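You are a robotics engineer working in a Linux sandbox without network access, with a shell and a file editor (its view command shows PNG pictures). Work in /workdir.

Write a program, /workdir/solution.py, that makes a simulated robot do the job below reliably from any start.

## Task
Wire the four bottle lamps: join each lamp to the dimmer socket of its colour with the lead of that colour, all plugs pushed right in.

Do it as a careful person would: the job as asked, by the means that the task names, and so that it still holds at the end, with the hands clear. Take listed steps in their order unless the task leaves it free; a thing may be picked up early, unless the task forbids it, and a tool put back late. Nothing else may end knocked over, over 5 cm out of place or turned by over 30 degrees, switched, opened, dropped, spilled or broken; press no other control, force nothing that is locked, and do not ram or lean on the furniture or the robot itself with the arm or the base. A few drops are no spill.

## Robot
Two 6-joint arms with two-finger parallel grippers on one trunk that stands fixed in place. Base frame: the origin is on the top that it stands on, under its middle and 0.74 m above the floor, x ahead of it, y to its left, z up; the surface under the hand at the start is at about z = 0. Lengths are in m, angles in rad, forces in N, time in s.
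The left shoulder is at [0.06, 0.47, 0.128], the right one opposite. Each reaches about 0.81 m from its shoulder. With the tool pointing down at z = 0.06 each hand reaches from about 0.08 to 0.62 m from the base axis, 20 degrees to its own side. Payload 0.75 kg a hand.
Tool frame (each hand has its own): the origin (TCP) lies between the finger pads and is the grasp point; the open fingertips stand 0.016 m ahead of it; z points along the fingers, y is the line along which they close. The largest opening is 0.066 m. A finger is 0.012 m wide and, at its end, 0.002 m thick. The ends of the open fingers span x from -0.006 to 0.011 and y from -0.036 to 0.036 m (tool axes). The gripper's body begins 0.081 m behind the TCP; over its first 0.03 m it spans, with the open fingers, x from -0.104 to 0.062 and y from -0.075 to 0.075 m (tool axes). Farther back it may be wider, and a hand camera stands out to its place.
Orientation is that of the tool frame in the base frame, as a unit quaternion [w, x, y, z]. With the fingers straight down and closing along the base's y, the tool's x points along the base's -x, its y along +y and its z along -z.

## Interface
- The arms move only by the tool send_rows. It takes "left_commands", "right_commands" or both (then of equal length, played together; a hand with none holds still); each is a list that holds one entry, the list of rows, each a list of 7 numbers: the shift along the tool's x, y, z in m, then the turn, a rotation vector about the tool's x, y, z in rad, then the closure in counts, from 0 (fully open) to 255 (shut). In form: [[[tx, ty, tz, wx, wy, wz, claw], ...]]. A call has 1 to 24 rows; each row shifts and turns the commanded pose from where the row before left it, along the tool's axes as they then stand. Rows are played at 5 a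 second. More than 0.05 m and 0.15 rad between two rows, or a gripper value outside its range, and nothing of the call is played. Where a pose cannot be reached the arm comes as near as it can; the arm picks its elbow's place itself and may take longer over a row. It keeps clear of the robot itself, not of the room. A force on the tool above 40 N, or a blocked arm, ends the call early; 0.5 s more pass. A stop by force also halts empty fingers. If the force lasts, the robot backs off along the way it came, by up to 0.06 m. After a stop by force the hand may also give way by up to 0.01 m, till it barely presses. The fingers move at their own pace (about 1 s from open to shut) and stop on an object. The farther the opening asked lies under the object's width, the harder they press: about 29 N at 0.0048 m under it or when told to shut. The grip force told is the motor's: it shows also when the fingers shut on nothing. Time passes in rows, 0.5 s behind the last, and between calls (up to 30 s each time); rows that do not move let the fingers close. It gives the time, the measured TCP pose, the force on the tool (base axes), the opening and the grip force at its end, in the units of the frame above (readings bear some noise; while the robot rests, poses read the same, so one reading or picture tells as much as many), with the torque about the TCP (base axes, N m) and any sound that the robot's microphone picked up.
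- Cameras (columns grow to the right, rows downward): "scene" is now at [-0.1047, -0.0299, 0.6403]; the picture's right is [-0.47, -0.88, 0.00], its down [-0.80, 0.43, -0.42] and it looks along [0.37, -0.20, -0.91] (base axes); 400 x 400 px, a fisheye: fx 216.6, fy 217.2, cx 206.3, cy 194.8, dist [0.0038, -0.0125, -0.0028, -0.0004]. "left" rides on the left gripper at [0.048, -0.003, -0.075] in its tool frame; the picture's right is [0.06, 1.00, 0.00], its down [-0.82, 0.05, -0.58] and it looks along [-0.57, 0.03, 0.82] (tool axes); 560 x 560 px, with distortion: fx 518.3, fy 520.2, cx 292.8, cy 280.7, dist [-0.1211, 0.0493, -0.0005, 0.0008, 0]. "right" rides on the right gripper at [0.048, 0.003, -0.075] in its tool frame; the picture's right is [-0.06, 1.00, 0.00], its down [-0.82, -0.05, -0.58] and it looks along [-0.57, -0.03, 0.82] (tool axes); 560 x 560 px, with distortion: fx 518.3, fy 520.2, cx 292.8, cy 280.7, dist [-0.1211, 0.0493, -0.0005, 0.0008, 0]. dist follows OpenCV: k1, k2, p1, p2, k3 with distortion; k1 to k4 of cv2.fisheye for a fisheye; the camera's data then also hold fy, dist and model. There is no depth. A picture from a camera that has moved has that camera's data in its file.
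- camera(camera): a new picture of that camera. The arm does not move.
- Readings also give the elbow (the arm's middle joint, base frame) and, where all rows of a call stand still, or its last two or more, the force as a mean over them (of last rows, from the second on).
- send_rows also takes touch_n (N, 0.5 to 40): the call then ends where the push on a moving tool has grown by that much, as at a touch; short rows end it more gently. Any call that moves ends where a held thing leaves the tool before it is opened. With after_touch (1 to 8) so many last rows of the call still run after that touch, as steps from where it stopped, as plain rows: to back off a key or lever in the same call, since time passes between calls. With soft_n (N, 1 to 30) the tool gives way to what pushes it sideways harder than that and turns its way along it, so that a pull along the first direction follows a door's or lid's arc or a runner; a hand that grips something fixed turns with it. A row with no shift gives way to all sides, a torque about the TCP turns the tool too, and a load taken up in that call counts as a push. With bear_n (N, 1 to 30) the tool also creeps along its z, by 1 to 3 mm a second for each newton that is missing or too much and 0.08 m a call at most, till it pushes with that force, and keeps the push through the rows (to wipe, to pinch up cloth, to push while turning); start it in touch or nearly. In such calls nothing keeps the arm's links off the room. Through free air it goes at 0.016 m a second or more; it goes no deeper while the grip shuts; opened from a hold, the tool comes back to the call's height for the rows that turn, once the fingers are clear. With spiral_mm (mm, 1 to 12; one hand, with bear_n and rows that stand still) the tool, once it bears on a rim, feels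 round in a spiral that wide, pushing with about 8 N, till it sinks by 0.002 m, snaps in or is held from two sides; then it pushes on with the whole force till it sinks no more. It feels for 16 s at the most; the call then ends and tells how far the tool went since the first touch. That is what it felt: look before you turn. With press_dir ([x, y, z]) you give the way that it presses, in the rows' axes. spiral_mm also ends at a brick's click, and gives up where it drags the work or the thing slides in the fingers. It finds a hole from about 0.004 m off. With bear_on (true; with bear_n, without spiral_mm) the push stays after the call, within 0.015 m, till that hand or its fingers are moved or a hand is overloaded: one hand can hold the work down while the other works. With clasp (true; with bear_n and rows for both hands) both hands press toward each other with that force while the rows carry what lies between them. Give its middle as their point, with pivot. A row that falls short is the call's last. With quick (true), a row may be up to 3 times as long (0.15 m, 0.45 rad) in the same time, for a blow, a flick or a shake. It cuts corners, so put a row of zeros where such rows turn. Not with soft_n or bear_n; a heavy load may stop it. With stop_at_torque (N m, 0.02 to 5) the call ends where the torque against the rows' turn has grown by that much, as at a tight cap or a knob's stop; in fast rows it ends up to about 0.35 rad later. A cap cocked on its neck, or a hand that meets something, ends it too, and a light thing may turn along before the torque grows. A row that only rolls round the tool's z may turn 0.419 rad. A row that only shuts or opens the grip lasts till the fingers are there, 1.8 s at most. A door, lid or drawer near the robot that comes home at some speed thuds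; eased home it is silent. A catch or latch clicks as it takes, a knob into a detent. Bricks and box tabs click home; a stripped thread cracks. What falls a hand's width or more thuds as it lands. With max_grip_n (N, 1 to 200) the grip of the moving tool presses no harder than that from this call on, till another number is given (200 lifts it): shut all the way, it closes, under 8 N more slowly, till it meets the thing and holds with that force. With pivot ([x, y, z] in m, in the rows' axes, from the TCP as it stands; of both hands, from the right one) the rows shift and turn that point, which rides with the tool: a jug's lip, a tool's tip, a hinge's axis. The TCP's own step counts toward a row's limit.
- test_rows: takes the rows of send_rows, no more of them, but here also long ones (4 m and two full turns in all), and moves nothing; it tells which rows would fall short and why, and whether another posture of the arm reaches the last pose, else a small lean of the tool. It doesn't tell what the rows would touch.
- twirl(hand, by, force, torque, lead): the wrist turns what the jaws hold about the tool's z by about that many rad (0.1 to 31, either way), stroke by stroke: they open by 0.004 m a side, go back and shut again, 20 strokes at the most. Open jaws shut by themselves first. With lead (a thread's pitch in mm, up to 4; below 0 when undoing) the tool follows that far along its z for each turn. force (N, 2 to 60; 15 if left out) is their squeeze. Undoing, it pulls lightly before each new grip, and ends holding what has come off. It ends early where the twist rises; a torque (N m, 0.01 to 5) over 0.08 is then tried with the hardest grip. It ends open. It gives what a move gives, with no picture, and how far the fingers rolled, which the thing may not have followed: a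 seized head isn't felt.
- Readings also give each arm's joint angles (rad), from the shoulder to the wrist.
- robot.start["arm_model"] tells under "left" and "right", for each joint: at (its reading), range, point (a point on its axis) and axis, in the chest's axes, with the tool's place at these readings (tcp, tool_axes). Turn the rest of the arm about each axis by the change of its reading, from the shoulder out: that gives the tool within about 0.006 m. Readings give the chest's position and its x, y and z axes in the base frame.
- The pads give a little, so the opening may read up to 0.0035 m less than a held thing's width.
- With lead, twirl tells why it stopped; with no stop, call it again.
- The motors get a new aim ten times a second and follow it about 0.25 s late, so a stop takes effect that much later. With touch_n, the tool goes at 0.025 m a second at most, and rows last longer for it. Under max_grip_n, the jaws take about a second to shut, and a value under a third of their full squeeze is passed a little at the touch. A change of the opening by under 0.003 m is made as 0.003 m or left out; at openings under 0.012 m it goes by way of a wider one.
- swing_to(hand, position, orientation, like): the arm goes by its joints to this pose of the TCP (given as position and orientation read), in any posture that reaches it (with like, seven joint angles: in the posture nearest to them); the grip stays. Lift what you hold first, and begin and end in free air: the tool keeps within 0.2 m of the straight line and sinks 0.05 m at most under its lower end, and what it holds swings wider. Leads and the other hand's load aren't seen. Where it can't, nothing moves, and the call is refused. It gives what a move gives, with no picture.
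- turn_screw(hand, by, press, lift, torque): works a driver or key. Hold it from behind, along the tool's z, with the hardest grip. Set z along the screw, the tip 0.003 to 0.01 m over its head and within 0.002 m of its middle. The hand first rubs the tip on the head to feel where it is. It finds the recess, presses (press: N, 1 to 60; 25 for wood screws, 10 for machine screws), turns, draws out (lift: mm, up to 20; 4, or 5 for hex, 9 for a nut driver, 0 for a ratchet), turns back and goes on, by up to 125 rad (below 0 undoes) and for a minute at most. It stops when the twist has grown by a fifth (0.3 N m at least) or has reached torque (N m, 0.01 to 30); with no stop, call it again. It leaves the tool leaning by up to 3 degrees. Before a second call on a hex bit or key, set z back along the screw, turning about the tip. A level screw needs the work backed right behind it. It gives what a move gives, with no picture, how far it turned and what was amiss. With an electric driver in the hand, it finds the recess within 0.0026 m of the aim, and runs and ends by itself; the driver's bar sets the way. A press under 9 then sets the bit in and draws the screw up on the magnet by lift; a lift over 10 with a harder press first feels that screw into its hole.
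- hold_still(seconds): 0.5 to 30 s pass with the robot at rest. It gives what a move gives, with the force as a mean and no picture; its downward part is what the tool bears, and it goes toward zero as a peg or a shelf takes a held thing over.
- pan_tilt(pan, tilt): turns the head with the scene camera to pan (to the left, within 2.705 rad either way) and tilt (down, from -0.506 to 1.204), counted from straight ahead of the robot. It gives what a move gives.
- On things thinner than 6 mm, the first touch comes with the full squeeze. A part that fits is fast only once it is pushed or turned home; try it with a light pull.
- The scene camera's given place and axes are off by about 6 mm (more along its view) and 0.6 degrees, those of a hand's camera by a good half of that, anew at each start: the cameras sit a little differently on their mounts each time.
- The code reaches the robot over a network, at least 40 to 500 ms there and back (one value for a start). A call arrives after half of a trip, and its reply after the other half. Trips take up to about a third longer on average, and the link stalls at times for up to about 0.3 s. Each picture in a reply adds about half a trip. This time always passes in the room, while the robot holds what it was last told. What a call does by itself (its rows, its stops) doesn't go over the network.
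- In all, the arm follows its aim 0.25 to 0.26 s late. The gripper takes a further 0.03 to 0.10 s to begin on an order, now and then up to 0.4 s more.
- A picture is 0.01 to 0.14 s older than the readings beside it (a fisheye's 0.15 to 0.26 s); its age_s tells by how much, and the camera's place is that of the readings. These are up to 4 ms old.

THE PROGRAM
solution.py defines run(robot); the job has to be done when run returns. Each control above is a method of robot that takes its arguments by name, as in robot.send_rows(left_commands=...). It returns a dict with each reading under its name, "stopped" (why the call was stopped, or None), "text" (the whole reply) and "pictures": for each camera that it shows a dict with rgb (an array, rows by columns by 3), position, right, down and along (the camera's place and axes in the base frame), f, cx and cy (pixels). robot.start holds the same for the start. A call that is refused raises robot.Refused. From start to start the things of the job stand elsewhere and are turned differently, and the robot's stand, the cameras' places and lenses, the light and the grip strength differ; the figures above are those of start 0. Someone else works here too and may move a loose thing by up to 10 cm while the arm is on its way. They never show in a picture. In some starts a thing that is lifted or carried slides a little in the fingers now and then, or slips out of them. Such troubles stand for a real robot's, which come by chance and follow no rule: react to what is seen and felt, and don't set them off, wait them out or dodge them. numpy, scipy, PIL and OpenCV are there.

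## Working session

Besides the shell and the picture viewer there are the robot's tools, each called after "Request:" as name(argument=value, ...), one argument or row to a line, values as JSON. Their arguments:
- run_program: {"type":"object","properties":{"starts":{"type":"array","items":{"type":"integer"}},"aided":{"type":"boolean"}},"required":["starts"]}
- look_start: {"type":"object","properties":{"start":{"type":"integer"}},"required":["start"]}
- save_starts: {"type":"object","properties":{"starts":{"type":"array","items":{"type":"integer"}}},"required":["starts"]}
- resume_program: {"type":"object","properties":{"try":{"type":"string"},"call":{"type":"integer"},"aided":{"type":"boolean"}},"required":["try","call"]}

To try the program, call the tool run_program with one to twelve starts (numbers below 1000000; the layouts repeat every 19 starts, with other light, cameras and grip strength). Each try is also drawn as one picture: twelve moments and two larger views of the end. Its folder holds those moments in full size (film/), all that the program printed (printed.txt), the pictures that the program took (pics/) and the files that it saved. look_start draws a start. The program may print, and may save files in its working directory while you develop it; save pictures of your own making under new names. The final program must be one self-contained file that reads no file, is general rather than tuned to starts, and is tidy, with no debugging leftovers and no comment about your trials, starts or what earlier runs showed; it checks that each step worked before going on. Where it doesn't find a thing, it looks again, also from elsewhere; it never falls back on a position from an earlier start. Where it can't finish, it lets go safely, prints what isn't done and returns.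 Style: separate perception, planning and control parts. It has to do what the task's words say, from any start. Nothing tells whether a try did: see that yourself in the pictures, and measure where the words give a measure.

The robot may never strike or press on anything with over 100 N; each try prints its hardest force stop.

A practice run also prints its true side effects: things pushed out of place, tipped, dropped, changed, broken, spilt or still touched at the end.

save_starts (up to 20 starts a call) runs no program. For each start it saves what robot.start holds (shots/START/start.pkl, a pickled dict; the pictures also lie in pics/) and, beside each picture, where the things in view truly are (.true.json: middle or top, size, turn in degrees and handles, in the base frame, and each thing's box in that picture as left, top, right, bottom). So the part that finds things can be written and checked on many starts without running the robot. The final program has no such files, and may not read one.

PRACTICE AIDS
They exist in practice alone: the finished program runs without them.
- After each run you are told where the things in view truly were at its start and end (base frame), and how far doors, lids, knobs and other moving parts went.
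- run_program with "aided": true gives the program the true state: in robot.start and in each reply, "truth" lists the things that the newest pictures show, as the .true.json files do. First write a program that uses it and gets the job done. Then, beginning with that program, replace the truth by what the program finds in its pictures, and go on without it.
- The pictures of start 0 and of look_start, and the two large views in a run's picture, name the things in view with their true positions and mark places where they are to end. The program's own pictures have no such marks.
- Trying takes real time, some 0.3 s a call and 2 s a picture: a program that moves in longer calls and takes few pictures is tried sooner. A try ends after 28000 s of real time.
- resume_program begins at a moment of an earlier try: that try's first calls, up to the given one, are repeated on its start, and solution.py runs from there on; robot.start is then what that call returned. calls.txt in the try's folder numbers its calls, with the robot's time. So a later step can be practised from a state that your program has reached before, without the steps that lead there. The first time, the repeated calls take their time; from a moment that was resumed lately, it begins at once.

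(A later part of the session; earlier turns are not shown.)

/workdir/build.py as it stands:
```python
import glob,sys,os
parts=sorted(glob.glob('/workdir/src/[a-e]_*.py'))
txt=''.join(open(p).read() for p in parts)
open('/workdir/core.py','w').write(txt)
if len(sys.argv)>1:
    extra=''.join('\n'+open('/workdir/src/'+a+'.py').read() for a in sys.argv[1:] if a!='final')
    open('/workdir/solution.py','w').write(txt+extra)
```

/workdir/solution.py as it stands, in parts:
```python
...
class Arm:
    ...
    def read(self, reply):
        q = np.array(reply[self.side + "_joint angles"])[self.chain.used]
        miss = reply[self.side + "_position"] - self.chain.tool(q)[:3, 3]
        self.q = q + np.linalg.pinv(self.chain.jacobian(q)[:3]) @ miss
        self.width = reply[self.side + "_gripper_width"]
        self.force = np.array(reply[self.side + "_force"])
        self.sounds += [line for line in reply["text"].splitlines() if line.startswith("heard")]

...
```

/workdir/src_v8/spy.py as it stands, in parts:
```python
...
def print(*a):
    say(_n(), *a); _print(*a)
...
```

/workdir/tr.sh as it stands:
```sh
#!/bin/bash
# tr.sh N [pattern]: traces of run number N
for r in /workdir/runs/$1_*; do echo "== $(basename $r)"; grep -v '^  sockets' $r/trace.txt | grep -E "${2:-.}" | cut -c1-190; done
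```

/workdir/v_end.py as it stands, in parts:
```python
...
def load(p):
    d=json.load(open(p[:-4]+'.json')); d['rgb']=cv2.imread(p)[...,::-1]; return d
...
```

Request:
run_program(
  starts=[42001,42002,42003,42004,42005,42006,42007,42008,42009,42010,42011,42012],
  aided=false,
)

```text
start 42001: the program ran to its end; ended at 588 s after 529 calls; force stops 0; side effects: none; picture: runs/046_start42001/film.png
truly, at the start (base frame, m): pink lead middle [0.153, -0.09, 0.003]; pink plug middle [0.257, -0.137, 0.006], turned -89.0 degrees; yellow lead middle [0.21, -0.249, 0.003]; yellow plug middle [0.3, -0.194, 0.006], turned -92.0 degrees; yellow plug middle [0.324, -0.291, 0.006], turned -86.0 degrees; blue lead middle [0.199, -0.264, 0.004]; blue plug middle [0.312, -0.238, 0.006], turned -96.0 degrees; blue plug middle [0.288, -0.33, 0.006], turned -104.0 degrees; green lead middle [0.294, -0.521, 0.003]; green plug middle [0.373, -0.439, 0.006], turned -69.0 degrees; sorter base middle [0.315, 0.39, 0.051], turned -90.0 degrees; coin sorter leaflet middle [0.584, 0.39, 0.133], turned -90.0 degrees; green coin tube middle [0.208, 0.498, 0.035], turned 90.0 degrees; purple coin tube middle [0.208, 0.444, 0.035], turned 90.0 degrees; pink coin tube middle [0.208, 0.39, 0.035], turned 90.0 degrees; tube holder middle [0.208, 0.39, 0.007], turned -90.0 degrees
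truly, at the end (base frame, m): pink lead middle [0.315, -0.09, 0.018]; pink plug middle [0.407, 0.015, 0.032], turned -90.0 degrees; pink plug middle [0.406, -0.192, 0.032], turned -91.0 degrees; yellow lead middle [0.305, -0.122, 0.016]; yellow plug middle [0.407, -0.075, 0.032], turned -89.0 degrees; yellow plug middle [0.406, -0.157, 0.032], turned -87.0 degrees; blue lead middle [0.305, -0.311, 0.018]; blue plug middle [0.407, -0.264, 0.032], turned -90.0 degrees; blue plug middle [0.406, -0.345, 0.033], turned -90.0 degrees; green lead middle [0.314, -0.33, 0.021]; green plug middle [0.407, -0.228, 0.032], turned -90.0 degrees; green plug middle [0.406, -0.435, 0.033], turned -91.0 degrees; sorter base middle [0.315, 0.39, 0.051], turned -90.0 degrees; coin sorter leaflet middle [0.584, 0.39, 0.133], turned -90.0 degrees; green coin tube middle [0.208, 0.498, 0.035], turned 90.0 degrees; purple coin tube middle [0.208, 0.444, 0.035], turned 90.0 degrees
All four lamps are wired to the dimmer.

start 42002: the program ran to its end; ended at 571 s after 508 calls; force stops 0; side effects: none; picture: runs/046_start42002/film.png
truly, at the start (base frame, m): pink lead middle [0.274, 0.065, 0.003]; yellow lead middle [0.254, -0.124, 0.003]; yellow plug middle [0.345, -0.193, 0.006], turned -102.0 degrees; blue lead middle [0.28, -0.29, 0.003]; blue plug middle [0.381, -0.239, 0.006], turned -88.0 degrees; blue plug middle [0.384, -0.335, 0.006], turned -88.0 degrees; green lead middle [0.337, -0.431, 0.003]; green plug middle [0.444, -0.393, 0.006], turned -95.0 degrees; green plug middle [0.435, -0.488, 0.006], turned -95.0 degrees; sorter base middle [0.315, 0.39, 0.051], turned -90.0 degrees; coin sorter leaflet middle [0.584, 0.39, 0.133], turned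 -90.0 degrees; green coin tube middle [0.208, 0.498, 0.035], turned 90.0 degrees; purple coin tube middle [0.208, 0.444, 0.035], turned 90.0 degrees; pink coin tube middle [0.208, 0.39, 0.035], turned 90.0 degrees; tube holder middle [0.208, 0.39, 0.007], turned -90.0 degrees; blue coin tube middle [0.208, 0.336, 0.035], turned 90.0 degrees
truly, at the end (base frame, m): pink lead middle [0.315, -0.087, 0.02]; pink plug middle [0.407, -0.192, 0.032], turned -90.0 degrees; yellow lead middle [0.305, -0.119, 0.015]; yellow plug middle [0.407, -0.075, 0.032], turned -90.0 degrees; yellow plug middle [0.406, -0.156, 0.032], turned -90.0 degrees; blue lead middle [0.305, -0.302, 0.015]; blue plug middle [0.407, -0.264, 0.032], turned -90.0 degrees; blue plug middle [0.406, -0.345, 0.031], turned -91.0 degrees; green lead middle [0.315, -0.33, 0.02]; green plug middle [0.407, -0.228, 0.032], turned -90.0 degrees; green plug middle [0.407, -0.435, 0.032], turned -90.0 degrees; sorter base middle [0.315, 0.39, 0.051], turned -90.0 degrees; coin sorter leaflet middle [0.584, 0.39, 0.133], turned -90.0 degrees; green coin tube middle [0.208, 0.498, 0.035], turned 90.0 degrees; purple coin tube middle [0.208, 0.444, 0.035], turned 90.0 degrees; pink coin tube middle [0.208, 0.39, 0.035], turned 90.0 degrees
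All four lamps are wired to the dimmer.

start 42003: the program ran to its end; ended at 608 s after 528 calls; force stops 0; side effects: none; picture: runs/046_start42003/film.png
truly, at the start (base frame, m): pink lead middle [0.245, 0.032, 0.003]; yellow lead middle [0.244, -0.109, 0.004]; blue lead middle [0.245, -0.106, 0.005]; green lead middle [0.216, -0.282, 0.003]; coin sorter leaflet middle [0.584, 0.44, 0.133], turned -90.0 degrees; sorter base middle [0.315, 0.44, 0.051], turned -90.0 degrees; pink coin tube middle [0.208, 0.44, 0.035], turned 90.0 degrees; purple coin tube middle [0.208, 0.494, 0.035], turned 90.0 degrees; green coin tube middle [0.208, 0.548, 0.035], turned 90.0 degrees; blue coin tube middle [0.208, 0.386, 0.035], turned 90.0 degrees; tube holder middle [0.208, 0.44, 0.007], turned -90.0 degrees; yellow coin tube middle [0.208, 0.332, 0.035], turned 90.0 degrees; bottle-top hopper middle [0.235, 0.225, 0.028], turned 90.0 degrees
truly, at the end (base frame, m): pink lead middle [0.315, -0.039, 0.019]; pink plug middle [0.407, -0.142, 0.032], turned -90.0 degrees; yellow lead middle [0.305, -0.057, 0.016]; yellow plug middle [0.407, -0.025, 0.032], turned -90.0 degrees; yellow plug middle [0.406, -0.106, 0.032], turned -91.0 degrees; blue lead middle [0.305, -0.254, 0.016]; blue plug middle [0.407, -0.214, 0.032], turned -90.0 degrees; blue plug middle [0.407, -0.295, 0.032], turned -90.0 degrees; green lead middle [0.315, -0.278, 0.022]; green plug middle [0.407, -0.178, 0.033], turned -90.0 degrees; coin sorter leaflet middle [0.584, 0.44, 0.133], turned -90.0 degrees; sorter base middle [0.315, 0.44, 0.051], turned -90.0 degrees; pink coin tube middle [0.208, 0.44, 0.035], turned 90.0 degrees; purple coin tube middle [0.208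, 0.494, 0.035], turned 90.0 degrees; green coin tube middle [0.208, 0.548, 0.035], turned 90.0 degrees; blue coin tube middle [0.208, 0.386, 0.035], turned 90.0 degrees
All four lamps are wired to the dimmer.

start 42004: the program ran to its end; ended at 835 s after 600 calls; force stops 0; side effects: none; picture: runs/046_start42004/film.png
truly, at the start (base frame, m): pink lead middle [0.167, -0.109, 0.005]; yellow lead middle [0.276, -0.072, 0.003]; blue lead middle [0.202, -0.213, 0.004]; blue plug middle [0.311, -0.213, 0.006], turned -118.0 degrees; blue plug middle [0.278, -0.304, 0.006], turned -114.0 degrees; green lead middle [0.256, -0.411, 0.003]; green plug middle [0.354, -0.353, 0.006], turned -84.0 degrees; green plug middle [0.363, -0.448, 0.006], turned -84.0 degrees; coin sorter leaflet middle [0.584, 0.39, 0.133], turned -90.0 degrees; sorter base middle [0.315, 0.39, 0.051], turned -90.0 degrees; green coin tube middle [0.208, 0.498, 0.035], turned 90.0 degrees; purple coin tube middle [0.208, 0.444, 0.035], turned 90.0 degrees; pink coin tube middle [0.208, 0.39, 0.035], turned 90.0 degrees; blue coin tube middle [0.208, 0.336, 0.035], turned 90.0 degrees; tube holder middle [0.208, 0.39, 0.007], turned -90.0 degrees; yellow coin tube middle [0.208, 0.282, 0.035], turned 90.0 degrees
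truly, at the end (base frame, m): pink lead middle [0.315, -0.087, 0.02]; pink plug middle [0.407, -0.191, 0.032], turned -92.0 degrees; yellow lead middle [0.305, -0.118, 0.016]; yellow plug middle [0.407, -0.075, 0.032], turned -90.0 degrees; yellow plug middle [0.407, -0.156, 0.032], turned -90.0 degrees; blue lead middle [0.305, -0.306, 0.018]; blue plug middle [0.407, -0.264, 0.033], turned -90.0 degrees; blue plug middle [0.407, -0.345, 0.032], turned -90.0 degrees; green lead middle [0.316, -0.331, 0.017]; green plug middle [0.407, -0.228, 0.032], turned -90.0 degrees; green plug middle [0.407, -0.435, 0.033], turned -90.0 degrees; coin sorter leaflet middle [0.584, 0.39, 0.133], turned -90.0 degrees; sorter base middle [0.315, 0.39, 0.051], turned -90.0 degrees; green coin tube middle [0.208, 0.498, 0.035], turned 90.0 degrees; purple coin tube middle [0.208, 0.444, 0.035], turned 90.0 degrees; pink coin tube middle [0.208, 0.39, 0.035], turned 90.0 degrees
All four lamps are wired to the dimmer.

start 42005: the program ran to its end; ended at 557 s after 449 calls; force stops 0; side effects: none; picture: runs/046_start42005/film.png
truly, at the start (base frame, m): pink lead middle [0.269, -0.005, 0.003]; yellow lead middle [0.204, -0.255, 0.004]; blue lead middle [0.255, -0.259, 0.003]; blue plug middle [0.341, -0.338, 0.006], turned -106.0 degrees; green lead middle [0.239, -0.506, 0.003]; green plug middle [0.307, -0.414, 0.006], turned -62.0 degrees; green plug middle [0.352, -0.499, 0.006], turned -62.0 degrees; coin sorter leaflet middle [0.584, 0.39, 0.133], turned -90.0 degrees; sorter base middle [0.315, 0.39, 0.051], turned -90.0 degrees; green coin tube middle [0.208, 0.498, 0.035], turned 90.0 degrees; purple coin tube middle [0.208, 0.444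, 0.035], turned 90.0 degrees; pink coin tube middle [0.208, 0.39, 0.035], turned 90.0 degrees; blue coin tube middle [0.208, 0.336, 0.035], turned 90.0 degrees; tube holder middle [0.208, 0.39, 0.007], turned -90.0 degrees; yellow coin tube middle [0.208, 0.282, 0.035], turned 90.0 degrees; bottle-top hopper middle [0.235, 0.175, 0.028], turned 90.0 degrees
truly, at the end (base frame, m): pink lead middle [0.316, -0.089, 0.016]; pink plug middle [0.406, -0.192, 0.032], turned -90.0 degrees; yellow lead middle [0.305, -0.115, 0.017]; yellow plug middle [0.407, -0.075, 0.032], turned -90.0 degrees; yellow plug middle [0.407, -0.156, 0.032], turned -89.0 degrees; blue lead middle [0.305, -0.305, 0.017]; blue plug middle [0.407, -0.264, 0.032], turned -91.0 degrees; blue plug middle [0.407, -0.345, 0.032], turned -90.0 degrees; green lead middle [0.314, -0.33, 0.022]; green plug middle [0.406, -0.228, 0.033], turned -90.0 degrees; green plug middle [0.406, -0.435, 0.033], turned -90.0 degrees; coin sorter leaflet middle [0.584, 0.39, 0.133], turned -90.0 degrees; sorter base middle [0.315, 0.39, 0.051], turned -90.0 degrees; green coin tube middle [0.208, 0.498, 0.035], turned 90.0 degrees; purple coin tube middle [0.208, 0.444, 0.035], turned 90.0 degrees; pink coin tube middle [0.208, 0.39, 0.035], turned 90.0 degrees
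All four lamps are wired to the dimmer.

start 42006: the program ran to its end; ended at 640 s after 565 calls; force stops 0; side effects: none; picture: runs/046_start42006/film.png
truly, at the start (base frame, m): pink lead middle [0.287, -0.025, 0.003]; yellow lead middle [0.198, -0.185, 0.003]; blue lead middle [0.275, -0.369, 0.003]; blue plug middle [0.379, -0.323, 0.006], turned -91.0 degrees; blue plug middle [0.378, -0.419, 0.006], turned -91.0 degrees; green lead middle [0.249, -0.317, 0.004]; green plug middle [0.346, -0.374, 0.006], turned -98.0 degrees; coin sorter leaflet middle [0.584, 0.39, 0.133], turned -90.0 degrees; sorter base middle [0.315, 0.39, 0.051], turned -90.0 degrees; green coin tube middle [0.208, 0.498, 0.035], turned 90.0 degrees; purple coin tube middle [0.208, 0.444, 0.035], turned 90.0 degrees; pink coin tube middle [0.208, 0.39, 0.035], turned 90.0 degrees; tube holder middle [0.208, 0.39, 0.007], turned -90.0 degrees; blue coin tube middle [0.208, 0.336, 0.035], turned 90.0 degrees; yellow coin tube middle [0.208, 0.282, 0.035], turned 90.0 degrees; bottle-top hopper middle [0.235, 0.175, 0.028], turned 90.0 degrees
truly, at the end (base frame, m): pink lead middle [0.315, -0.089, 0.02]; pink plug middle [0.407, -0.192, 0.033], turned -90.0 degrees; yellow lead middle [0.305, -0.113, 0.016]; yellow plug middle [0.406, -0.156, 0.032], turned -90.0 degrees; blue lead middle [0.305, -0.309, 0.015]; blue plug middle [0.407, -0.264, 0.032], turned -90.0 degrees; blue plug middle [0.406, -0.346, 0.031], turned -88.0 degrees; green lead middle [0.314, -0.332, 0.022]; green plug middle [0.407, -0.228, 0.033], turned -90.0 degrees; sorter base middle [0.315, 0.39, 0.051], turned -90.0 degrees; coin sorter leaflet middle [0.584, 0.39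, 0.133], turned -90.0 degrees; green coin tube middle [0.208, 0.498, 0.035], turned 90.0 degrees; purple coin tube middle [0.208, 0.444, 0.035], turned 90.0 degrees; pink coin tube middle [0.208, 0.39, 0.035], turned 90.0 degrees; tube holder middle [0.208, 0.39, 0.007], turned -90.0 degrees; blue coin tube middle [0.208, 0.336, 0.035], turned 90.0 degrees
All four lamps are wired to the dimmer.

start 42007: the program ran to its end; ended at 604 s after 525 calls; force stops 0; side effects: none; picture: runs/046_start42007/film.png
truly, at the start (base frame, m): pink lead middle [0.232, -0.04, 0.003]; yellow lead middle [0.263, -0.192, 0.003]; yellow plug middle [0.376, -0.192, 0.006], turned -115.0 degrees; yellow plug middle [0.337, -0.28, 0.006], turned -113.0 degrees; blue lead middle [0.194, -0.277, 0.004]; blue plug middle [0.293, -0.217, 0.006], turned -83.0 degrees; blue plug middle [0.3, -0.321, 0.006], turned -88.0 degrees; green lead middle [0.27, -0.492, 0.003]; green plug middle [0.347, -0.408, 0.006], turned -68.0 degrees; green plug middle [0.383, -0.497, 0.006], turned -68.0 degrees; sorter base middle [0.315, 0.39, 0.051], turned -90.0 degrees; coin sorter leaflet middle [0.584, 0.39, 0.133], turned -90.0 degrees; green coin tube middle [0.208, 0.498, 0.035], turned 90.0 degrees; purple coin tube middle [0.208, 0.444, 0.035], turned 90.0 degrees; pink coin tube middle [0.208, 0.39, 0.035], turned 90.0 degrees; tube holder middle [0.208, 0.39, 0.007], turned -90.0 degrees
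truly, at the end (base frame, m): pink lead middle [0.315, -0.087, 0.019]; pink plug middle [0.406, -0.192, 0.033], turned -90.0 degrees; yellow lead middle [0.306, -0.12, 0.017]; yellow plug middle [0.407, -0.075, 0.032], turned -90.0 degrees; yellow plug middle [0.407, -0.156, 0.033], turned -90.0 degrees; blue lead middle [0.305, -0.309, 0.018]; blue plug middle [0.406, -0.264, 0.033], turned -90.0 degrees; blue plug middle [0.406, -0.345, 0.033], turned -90.0 degrees; green lead middle [0.314, -0.331, 0.02]; green plug middle [0.406, -0.228, 0.032], turned -90.0 degrees; sorter base middle [0.315, 0.39, 0.051], turned -90.0 degrees; coin sorter leaflet middle [0.584, 0.39, 0.133], turned -90.0 degrees; green coin tube middle [0.208, 0.498, 0.035], turned 90.0 degrees; purple coin tube middle [0.208, 0.444, 0.035], turned 90.0 degrees; pink coin tube middle [0.208, 0.39, 0.035], turned 90.0 degrees; tube holder middle [0.208, 0.39, 0.007], turned -90.0 degrees
All four lamps are wired to the dimmer.

start 42008: the program ran to its end; ended at 692 s after 497 calls; force stops 0; side effects: none; picture: runs/046_start42008/film.png
truly, at the start (base frame, m): pink lead middle [0.297, 0.12, 0.003]; yellow lead middle [0.269, -0.099, 0.003]; blue lead middle [0.221, -0.325, 0.003]; blue plug middle [0.295, -0.238, 0.006], turned -65.0 degrees; blue plug middle [0.335, -0.326, 0.006], turned -65.0 degrees; green lead middle [0.266, -0.457, 0.003]; green plug middle [0.376, -0.429, 0.006], turned -101.0 degrees; green plug middle [0.358, -0.523, 0.006], turned -101.0 degrees; coin sorter leaflet middle [0.584, 0.39, 0.133], turned -90.0 degrees; sorter base middle [0.315, 0.39, 0.051], turned -90.0 degrees; green coin tube middle [0.208, 0.498, 0.035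], turned 90.0 degrees; purple coin tube middle [0.208, 0.444, 0.035], turned 90.0 degrees; pink coin tube middle [0.208, 0.39, 0.035], turned 90.0 degrees; blue coin tube middle [0.208, 0.336, 0.035], turned 90.0 degrees; tube holder middle [0.208, 0.39, 0.007], turned -90.0 degrees; yellow coin tube middle [0.208, 0.282, 0.035], turned 90.0 degrees
truly, at the end (base frame, m): pink lead middle [0.315, -0.088, 0.021]; pink plug middle [0.407, -0.192, 0.032], turned -90.0 degrees; yellow lead middle [0.305, -0.116, 0.016]; yellow plug middle [0.407, -0.075, 0.032], turned -90.0 degrees; yellow plug middle [0.406, -0.156, 0.033], turned -90.0 degrees; blue lead middle [0.304, -0.302, 0.018]; blue plug middle [0.406, -0.264, 0.033], turned -90.0 degrees; blue plug middle [0.407, -0.345, 0.033], turned -90.0 degrees; green lead middle [0.315, -0.33, 0.02]; green plug middle [0.407, -0.228, 0.032], turned -90.0 degrees; coin sorter leaflet middle [0.584, 0.39, 0.133], turned -90.0 degrees; sorter base middle [0.315, 0.39, 0.051], turned -90.0 degrees; green coin tube middle [0.208, 0.498, 0.035], turned 90.0 degrees; purple coin tube middle [0.208, 0.444, 0.035], turned 90.0 degrees; pink coin tube middle [0.208, 0.39, 0.035], turned 90.0 degrees; blue coin tube middle [0.208, 0.336, 0.035], turned 90.0 degrees
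All four lamps are wired to the dimmer.

start 42009: the program ran to its end; ended at 604 s after 500 calls; force stops 1, the hardest at 40 N; side effects: none; picture: runs/046_start42009/film.png
truly, at the start (base frame, m): pink lead middle [0.188, -0.016, 0.003]; pink plug middle [0.275, 0.058, 0.006], turned -75.0 degrees; yellow lead middle [0.223, -0.23, 0.004]; blue lead middle [0.189, -0.156, 0.003]; green lead middle [0.262, -0.385, 0.003]; green plug middle [0.362, -0.331, 0.006], turned -87.0 degrees; green plug middle [0.367, -0.426, 0.006], turned -87.0 degrees; coin sorter leaflet middle [0.584, 0.39, 0.133], turned -90.0 degrees; sorter base middle [0.315, 0.39, 0.051], turned -90.0 degrees; green coin tube middle [0.208, 0.498, 0.035], turned 90.0 degrees; purple coin tube middle [0.208, 0.444, 0.035], turned 90.0 degrees; pink coin tube middle [0.208, 0.39, 0.035], turned 90.0 degrees; blue coin tube middle [0.208, 0.336, 0.035], turned 90.0 degrees; tube holder middle [0.208, 0.39, 0.007], turned -90.0 degrees; yellow coin tube middle [0.208, 0.282, 0.035], turned 90.0 degrees; bottle-top hopper middle [0.235, 0.175, 0.028], turned 90.0 degrees
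truly, at the end (base frame, m): pink lead middle [0.315, -0.089, 0.021]; pink plug middle [0.407, -0.192, 0.033], turned -90.0 degrees; yellow lead middle [0.305, -0.114, 0.016]; yellow plug middle [0.407, -0.075, 0.032], turned -90.0 degrees; yellow plug middle [0.407, -0.156, 0.032], turned -90.0 degrees; blue lead middle [0.305, -0.305, 0.018]; blue plug middle [0.407, -0.264, 0.033], turned -90.0 degrees; blue plug middle [0.406, -0.345, 0.033], turned -90.0 degrees; green lead middle [0.316, -0.331, 0.016]; green plug middle [0.407, -0.228, 0.032], turned -90.0 degrees; coin sorter leaflet middle [0.584, 0.39, 0.133], turned -90.0 degrees; sorter base middle [0.315, 0.39, 0.051], turned -90.0 degrees; green coin tube middle [0.208, 0.498, 0.035], turned 90.0 degrees; purple coin tube middle [0.208, 0.444, 0.035], turned 90.0 degrees; pink coin tube middle [0.208, 0.39, 0.035], turned 90.0 degrees; blue coin tube middle [0.208, 0.336, 0.035], turned 90.0 degrees
All four lamps are wired to the dimmer.

start 42010: the program ran to its end; ended at 455 s after 399 calls; force stops 0; side effects: none; picture: runs/046_start42010/film.png
truly, at the start (base frame, m): pink lead middle [0.168, -0.032, 0.003]; pink plug middle [0.272, -0.08, 0.006], turned -89.0 degrees; yellow lead middle [0.275, -0.045, 0.003]; yellow plug middle [0.389, -0.043, 0.006], turned -113.0 degrees; yellow plug middle [0.35, -0.13, 0.006], turned -114.0 degrees; blue lead middle [0.215, -0.235, 0.003]; blue plug middle [0.313, -0.177, 0.006], turned -84.0 degrees; blue plug middle [0.322, -0.273, 0.006], turned -84.0 degrees; green lead middle [0.237, -0.365, 0.003]; green plug middle [0.351, -0.357, 0.006], turned -111.0 degrees; green plug middle [0.316, -0.446, 0.006], turned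 -111.0 degrees; sorter base middle [0.315, 0.44, 0.051], turned -90.0 degrees; coin sorter leaflet middle [0.584, 0.44, 0.133], turned -90.0 degrees; pink coin tube middle [0.208, 0.44, 0.035], turned 90.0 degrees; purple coin tube middle [0.208, 0.494, 0.035], turned 90.0 degrees; green coin tube middle [0.208, 0.548, 0.035], turned 90.0 degrees
truly, at the end (base frame, m): pink lead middle [0.315, -0.038, 0.02]; pink plug middle [0.407, -0.142, 0.032], turned -90.0 degrees; yellow lead middle [0.305, -0.064, 0.016]; yellow plug middle [0.407, -0.025, 0.032], turned -89.0 degrees; yellow plug middle [0.407, -0.106, 0.032], turned -90.0 degrees; blue lead middle [0.305, -0.253, 0.017]; blue plug middle [0.406, -0.214, 0.033], turned -91.0 degrees; blue plug middle [0.407, -0.295, 0.032], turned -90.0 degrees; green lead middle [0.314, -0.28, 0.022]; green plug middle [0.406, -0.178, 0.033], turned -90.0 degrees; sorter base middle [0.315, 0.44, 0.051], turned -90.0 degrees; coin sorter leaflet middle [0.584, 0.44, 0.133], turned -90.0 degrees; pink coin tube middle [0.208, 0.44, 0.035], turned 90.0 degrees; purple coin tube middle [0.208, 0.494, 0.035], turned 90.0 degrees; green coin tube middle [0.208, 0.548, 0.035], turned 90.0 degrees; blue coin tube middle [0.208, 0.386, 0.035], turned 90.0 degrees
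All four lamps are wired to the dimmer.

start 42011: the program ran to its end; ended at 507 s after 456 calls; force stops 0; side effects: none; picture: runs/046_start42011/film.png
truly, at the start (base frame, m): pink lead middle [0.239, 0.023, 0.003]; yellow lead middle [0.228, -0.211, 0.004]; yellow plug middle [0.32, -0.278, 0.006], turned -101.0 degrees; blue lead middle [0.233, -0.261, 0.003]; blue plug middle [0.333, -0.315, 0.006], turned -94.0 degrees; green lead middle [0.286, -0.513, 0.003]; green plug middle [0.374, -0.44, 0.006], turned -76.0 degrees; green plug middle [0.398, -0.533, 0.006], turned -76.0 degrees; coin sorter leaflet middle [0.584, 0.39, 0.133], turned -90.0 degrees; sorter base middle [0.315, 0.39, 0.051], turned -90.0 degrees; green coin tube middle [0.208, 0.498, 0.035], turned 90.0 degrees; purple coin tube middle [0.208, 0.444, 0.035], turned 90.0 degrees; pink coin tube middle [0.208, 0.39, 0.035], turned 90.0 degrees; tube holder middle [0.208, 0.39, 0.007], turned -90.0 degrees; blue coin tube middle [0.208, 0.336, 0.035], turned 90.0 degrees; yellow coin tube middle [0.208, 0.282, 0.035], turned 90.0 degrees
truly, at the end (base frame, m): pink lead middle [0.315, -0.087, 0.018]; pink plug middle [0.406, -0.192, 0.032], turned -91.0 degrees; yellow lead middle [0.304, -0.111, 0.016]; yellow plug middle [0.407, -0.075, 0.032], turned -90.0 degrees; yellow plug middle [0.406, -0.156, 0.031], turned -90.0 degrees; blue lead middle [0.305, -0.305, 0.016]; blue plug middle [0.406, -0.264, 0.032], turned -91.0 degrees; blue plug middle [0.407, -0.345, 0.033], turned -90.0 degrees; green lead middle [0.314, -0.331, 0.021]; green plug middle [0.407, -0.228, 0.032], turned -90.0 degrees; coin sorter leaflet middle [0.584, 0.39,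 0.133], turned -90.0 degrees; sorter base middle [0.315, 0.39, 0.051], turned -90.0 degrees; green coin tube middle [0.208, 0.498, 0.035], turned 90.0 degrees; purple coin tube middle [0.208, 0.444, 0.035], turned 90.0 degrees; pink coin tube middle [0.208, 0.39, 0.035], turned 90.0 degrees; tube holder middle [0.208, 0.39, 0.007], turned -90.0 degrees
All four lamps are wired to the dimmer.

start 42012: the program ran to its end; ended at 613 s after 524 calls; force stops 0; side effects: none; picture: runs/046_start42012/film.png
truly, at the start (base frame, m): pink lead middle [0.185, -0.024, 0.003]; yellow lead middle [0.198, -0.143, 0.004]; yellow plug middle [0.311, -0.128, 0.006], turned -107.0 degrees; yellow plug middle [0.283, -0.219, 0.006], turned -108.0 degrees; blue lead middle [0.27, -0.198, 0.003]; blue plug middle [0.376, -0.158, 0.006], turned -94.0 degrees; blue plug middle [0.369, -0.254, 0.006], turned -94.0 degrees; green lead middle [0.316, -0.359, 0.003]; green plug middle [0.428, -0.34, 0.006], turned -105.0 degrees; green plug middle [0.403, -0.432, 0.006], turned -105.0 degrees; sorter base middle [0.315, 0.44, 0.051], turned -90.0 degrees; coin sorter leaflet middle [0.584, 0.44, 0.133], turned -90.0 degrees; pink coin tube middle [0.208, 0.44, 0.035], turned 90.0 degrees; purple coin tube middle [0.208, 0.494, 0.035], turned 90.0 degrees; green coin tube middle [0.208, 0.548, 0.035], turned 90.0 degrees; blue coin tube middle [0.208, 0.386, 0.035], turned 90.0 degrees
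truly, at the end (base frame, m): pink lead middle [0.315, -0.038, 0.021]; pink plug middle [0.406, -0.142, 0.032], turned -91.0 degrees; yellow lead middle [0.305, -0.064, 0.016]; yellow plug middle [0.407, -0.025, 0.032], turned -90.0 degrees; yellow plug middle [0.407, -0.106, 0.032], turned -90.0 degrees; blue lead middle [0.305, -0.249, 0.016]; blue plug middle [0.406, -0.214, 0.032], turned -91.0 degrees; blue plug middle [0.406, -0.295, 0.032], turned -90.0 degrees; green lead middle [0.314, -0.282, 0.021]; green plug middle [0.407, -0.178, 0.032], turned -90.0 degrees; sorter base middle [0.315, 0.44, 0.051], turned -90.0 degrees; coin sorter leaflet middle [0.584, 0.44, 0.133], turned -90.0 degrees; pink coin tube middle [0.208, 0.44, 0.035], turned 90.0 degrees; purple coin tube middle [0.208, 0.494, 0.035], turned 90.0 degrees; green coin tube middle [0.208, 0.548, 0.035], turned 90.0 degrees; blue coin tube middle [0.208, 0.386, 0.035], turned 90.0 degrees
All four lamps are wired to the dimmer.
```

```bash
cd /workdir && ./tr.sh 046 'ARM|setback|FAIL|NO STEP' | grep -B1 -v '^==' ; grep -B6 -A3 ARM runs/046_start42009/trace.txt | cut -c1-170; python3 t_self.py 046 | cut -c1-34 | tr '\n' ';'; python3 - <<'E'
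import pickle,numpy as np
L=pickle.load(open('runs/046_start42009/log.pkl','rb'))
for i,(n,k,c) in enumerate(L['calls']):
    if c.get('stopped'):
        print(); print(c['stopped'])
        for j in range(i-5,i+4):
            c=L['calls'][j][2]
            if 'right_force' in c: print(j+1,c['right_position'],c['right_force'],c['right_gripper_width'],[l for l in c['text'].splitlines() if l.startswith('heard')])
E
```

```text
== 046_start42002
  [138] push FAIL roll 0 [-1.8 -0.  -0.2] -> [ 8.6 -0.3  2. ] 6 8 12 18 25 26 31
--
== 046_start42009
  [169] push FAIL roll 0 [-2.   0.6 -0.9] -> [8.8 0.9 1.6] 5 8 13 21 26 29 32
[308] ARM stopped in row 1 (right hand): the force on the tool passed its limit at 40 N (the readings are from
[283] sockets 4 y:0.1 y:-0.2 g:-1.4 g:-0.7 []
[283] ends pd(301,-33,16) pl(275,59,16) bl(291,-191,1) bd(303,-129,-14) under:
  STEP blue lamp plug run 0.00 open 26 tilt 40 flip 0 cost 0.00 turn 0 [-2.  0.] [ 291.1 -190.9]
  [288] refind [ 0.  -0.1  0.4] dip 0
  [291] took w 10.3 f 33 fz 6 miss [ 0.4  0.3 -0.5]
  [297] held [-0.2 -0.2  0. ] [-1.4  0.1] q0.75
[308] ARM stopped in row 1 (right hand): the force on the tool passed its limit at 40 N (the readings are from
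  [308] push OK roll 0 [-2.6  0.2 -0.8] -> [12.   0.7  1. ] 7 10 16 27 34 31
[329] sockets 5 y:0.1 y:-0.7 g:-0.9 b:-0.4 g:-0.7 []
[329] ends pd(301,-33,16) pl(275,59,16) bd(307,-129,55) under: bd
046_start42001 foot 0.021 @139 upp;046_start42002 foot 0.032 @17 uppe;046_start42003 foot 0.021 @104 upp;046_start42004 foot 0.049 @422 upp;046_start42005 foot 0.039 @364 upp;046_start42006 foot 0.017 @134 upp;046_start42007 foot 0.039 @17 uppe;046_start42008 foot 0.045 @17 uppe;046_start42009 foot 0.041 @17 uppe;046_start42010 foot 0.044 @16 uppe;046_start42011 foot 0.043 @17 uppe;046_start42012 foot 0.044 @16 uppe;
stopped in row 1 (right hand): the force on the tool passed its limit at 40 N (the readings are from after the stop); the commanded pose is now the measured one
303 [0.3944, -0.3452, 0.0472] [-10.6, -2.4, 0.0] 0.0103 []
304 [0.3969, -0.3452, 0.0481] [-16.7, -4.2, 0.6] 0.0103 []
305 [0.3979, -0.3451, 0.0476] [-27.8, -4.0, 4.4] 0.0103 []
306 [0.3988, -0.345, 0.0475] [-34.1, -5.9, 2.8] 0.0103 []
307 [0.4003, -0.3448, 0.0472] [-31.1, -5.8, -0.7] 0.0103 []
308 [0.4026, -0.3451, 0.0468] [5.1, -0.9, -1.2] 0.0103 ['heard: snap']
309 [0.4027, -0.3451, 0.0471] [2.0, 2.0, 1.0] 0.0221 []
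311 [0.3879, -0.3455, 0.099] [0.4, -1.2, -5.1] 0.0221 []
```

```bash
cd /workdir && python3 build.py final && cp solution.py final_v8.py && md5sum solution.py && diff -r src src_v8 && python3 - <<'E'
import ast,re
s=open('solution.py').read(); t=ast.parse(s)
names=set()
for n in ast.walk(t):
    if isinstance(n,(ast.FunctionDef,ast.ClassDef)): names.add(n.name)
    if isinstance(n,ast.Assign):
        for x in n.targets:
            for y in ast.walk(x):
                if isinstance(y,ast.Name) and y.id.isupper(): names.add(y.id)
print('unused:',[n for n in names if len(re.findall(r'\b%s\b'%n,s))<2])
print('longest line',max(map(len,s.splitlines())),'lines',len(s.splitlines()))
print(re.findall(r'(?i).*\b(?:trial|debug|truth|pickle|imwrite|todo)\b.*|.*\bopen\(["\'].*',s))
E
sed -n '/def go_open/,/def sweep/p;/def release/,/def shift/p;/def draw_back/,/def let_go/p' solution.py
```

```text
235fafb491c855527084d3d51c7c2de1  solution.py
unused: []
longest line 120 lines 1882
[]
    def go_open(self, goal):
        """Go to the goal and open the fingers: on the way, unless it begins too near to something."""
        arm = self.arm
        if self.room.admits(arm.tool, finger_points(FULL_OPENING)):
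            arm.opening = FULL_OPENING
        self.go(goal)
        if arm.width < FULL_OPENING - 0.002:
            arm.set_fingers(FULL_OPENING)

    def look_at(self, target, distance, tilts, turn=0, roll=0):
        """Pictures of a place given in the row's axes: one, or none if no viewpoint is in reach."""
        arm = self.arm
        target = apply(self.row.frame, target)
        for tool in islice(viewpoints(arm.body, self.room, target, distance, tilts, turn, roll), 3):
            try:
                self.go_open(tool)
                return [arm.look()]
            except Setback:
                continue
        return []

    def sweep(self, beyond, count):
    def release(self, opening):
        """Open the fingers a little and draw them off, upward in their own plane."""
        arm = self.arm
        arm.set_fingers(opening)
        self.retreat = None
        across, fingers = arm.tool[:3, 1], finger_points(opening)
        shifts = [CARRY * UP - away * self.row.inward for away in (0.012, 0.0, -0.01)]
        goals = [shifted(arm.tool, shift - (shift @ across) * across) for shift in shifts]
        goals = [goal for goal in goals if trace(arm.body, arm.q, steps(arm.tool, goal, 0.02, 0.1))]
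        if goals:
            arm.move(max(goals, key=lambda goal: min(self.room.gap(goal, fingers), 0.008)), pace=0.012)

    def shift(self, step):
    def draw_back(self, socket, held, most=np.inf):
        """Draw the pin straight out of the socket.  One that binds against so
        hard a pull is left hanging there, to be taken anew."""
        arm, depth = self.arm, self.depth(socket, held)
        for back in (0.003, 0.007, 0.012, 0.02):
            arm.follow([arm.joints_for(presenting(socket, held, back - depth))], learn=back > 0.01)
            if arm.force @ self.row.inward > most:
                arm.relax()
                self.retreat = None
                raise Setback("a pin binds in its socket")

    def let_go(self):
```

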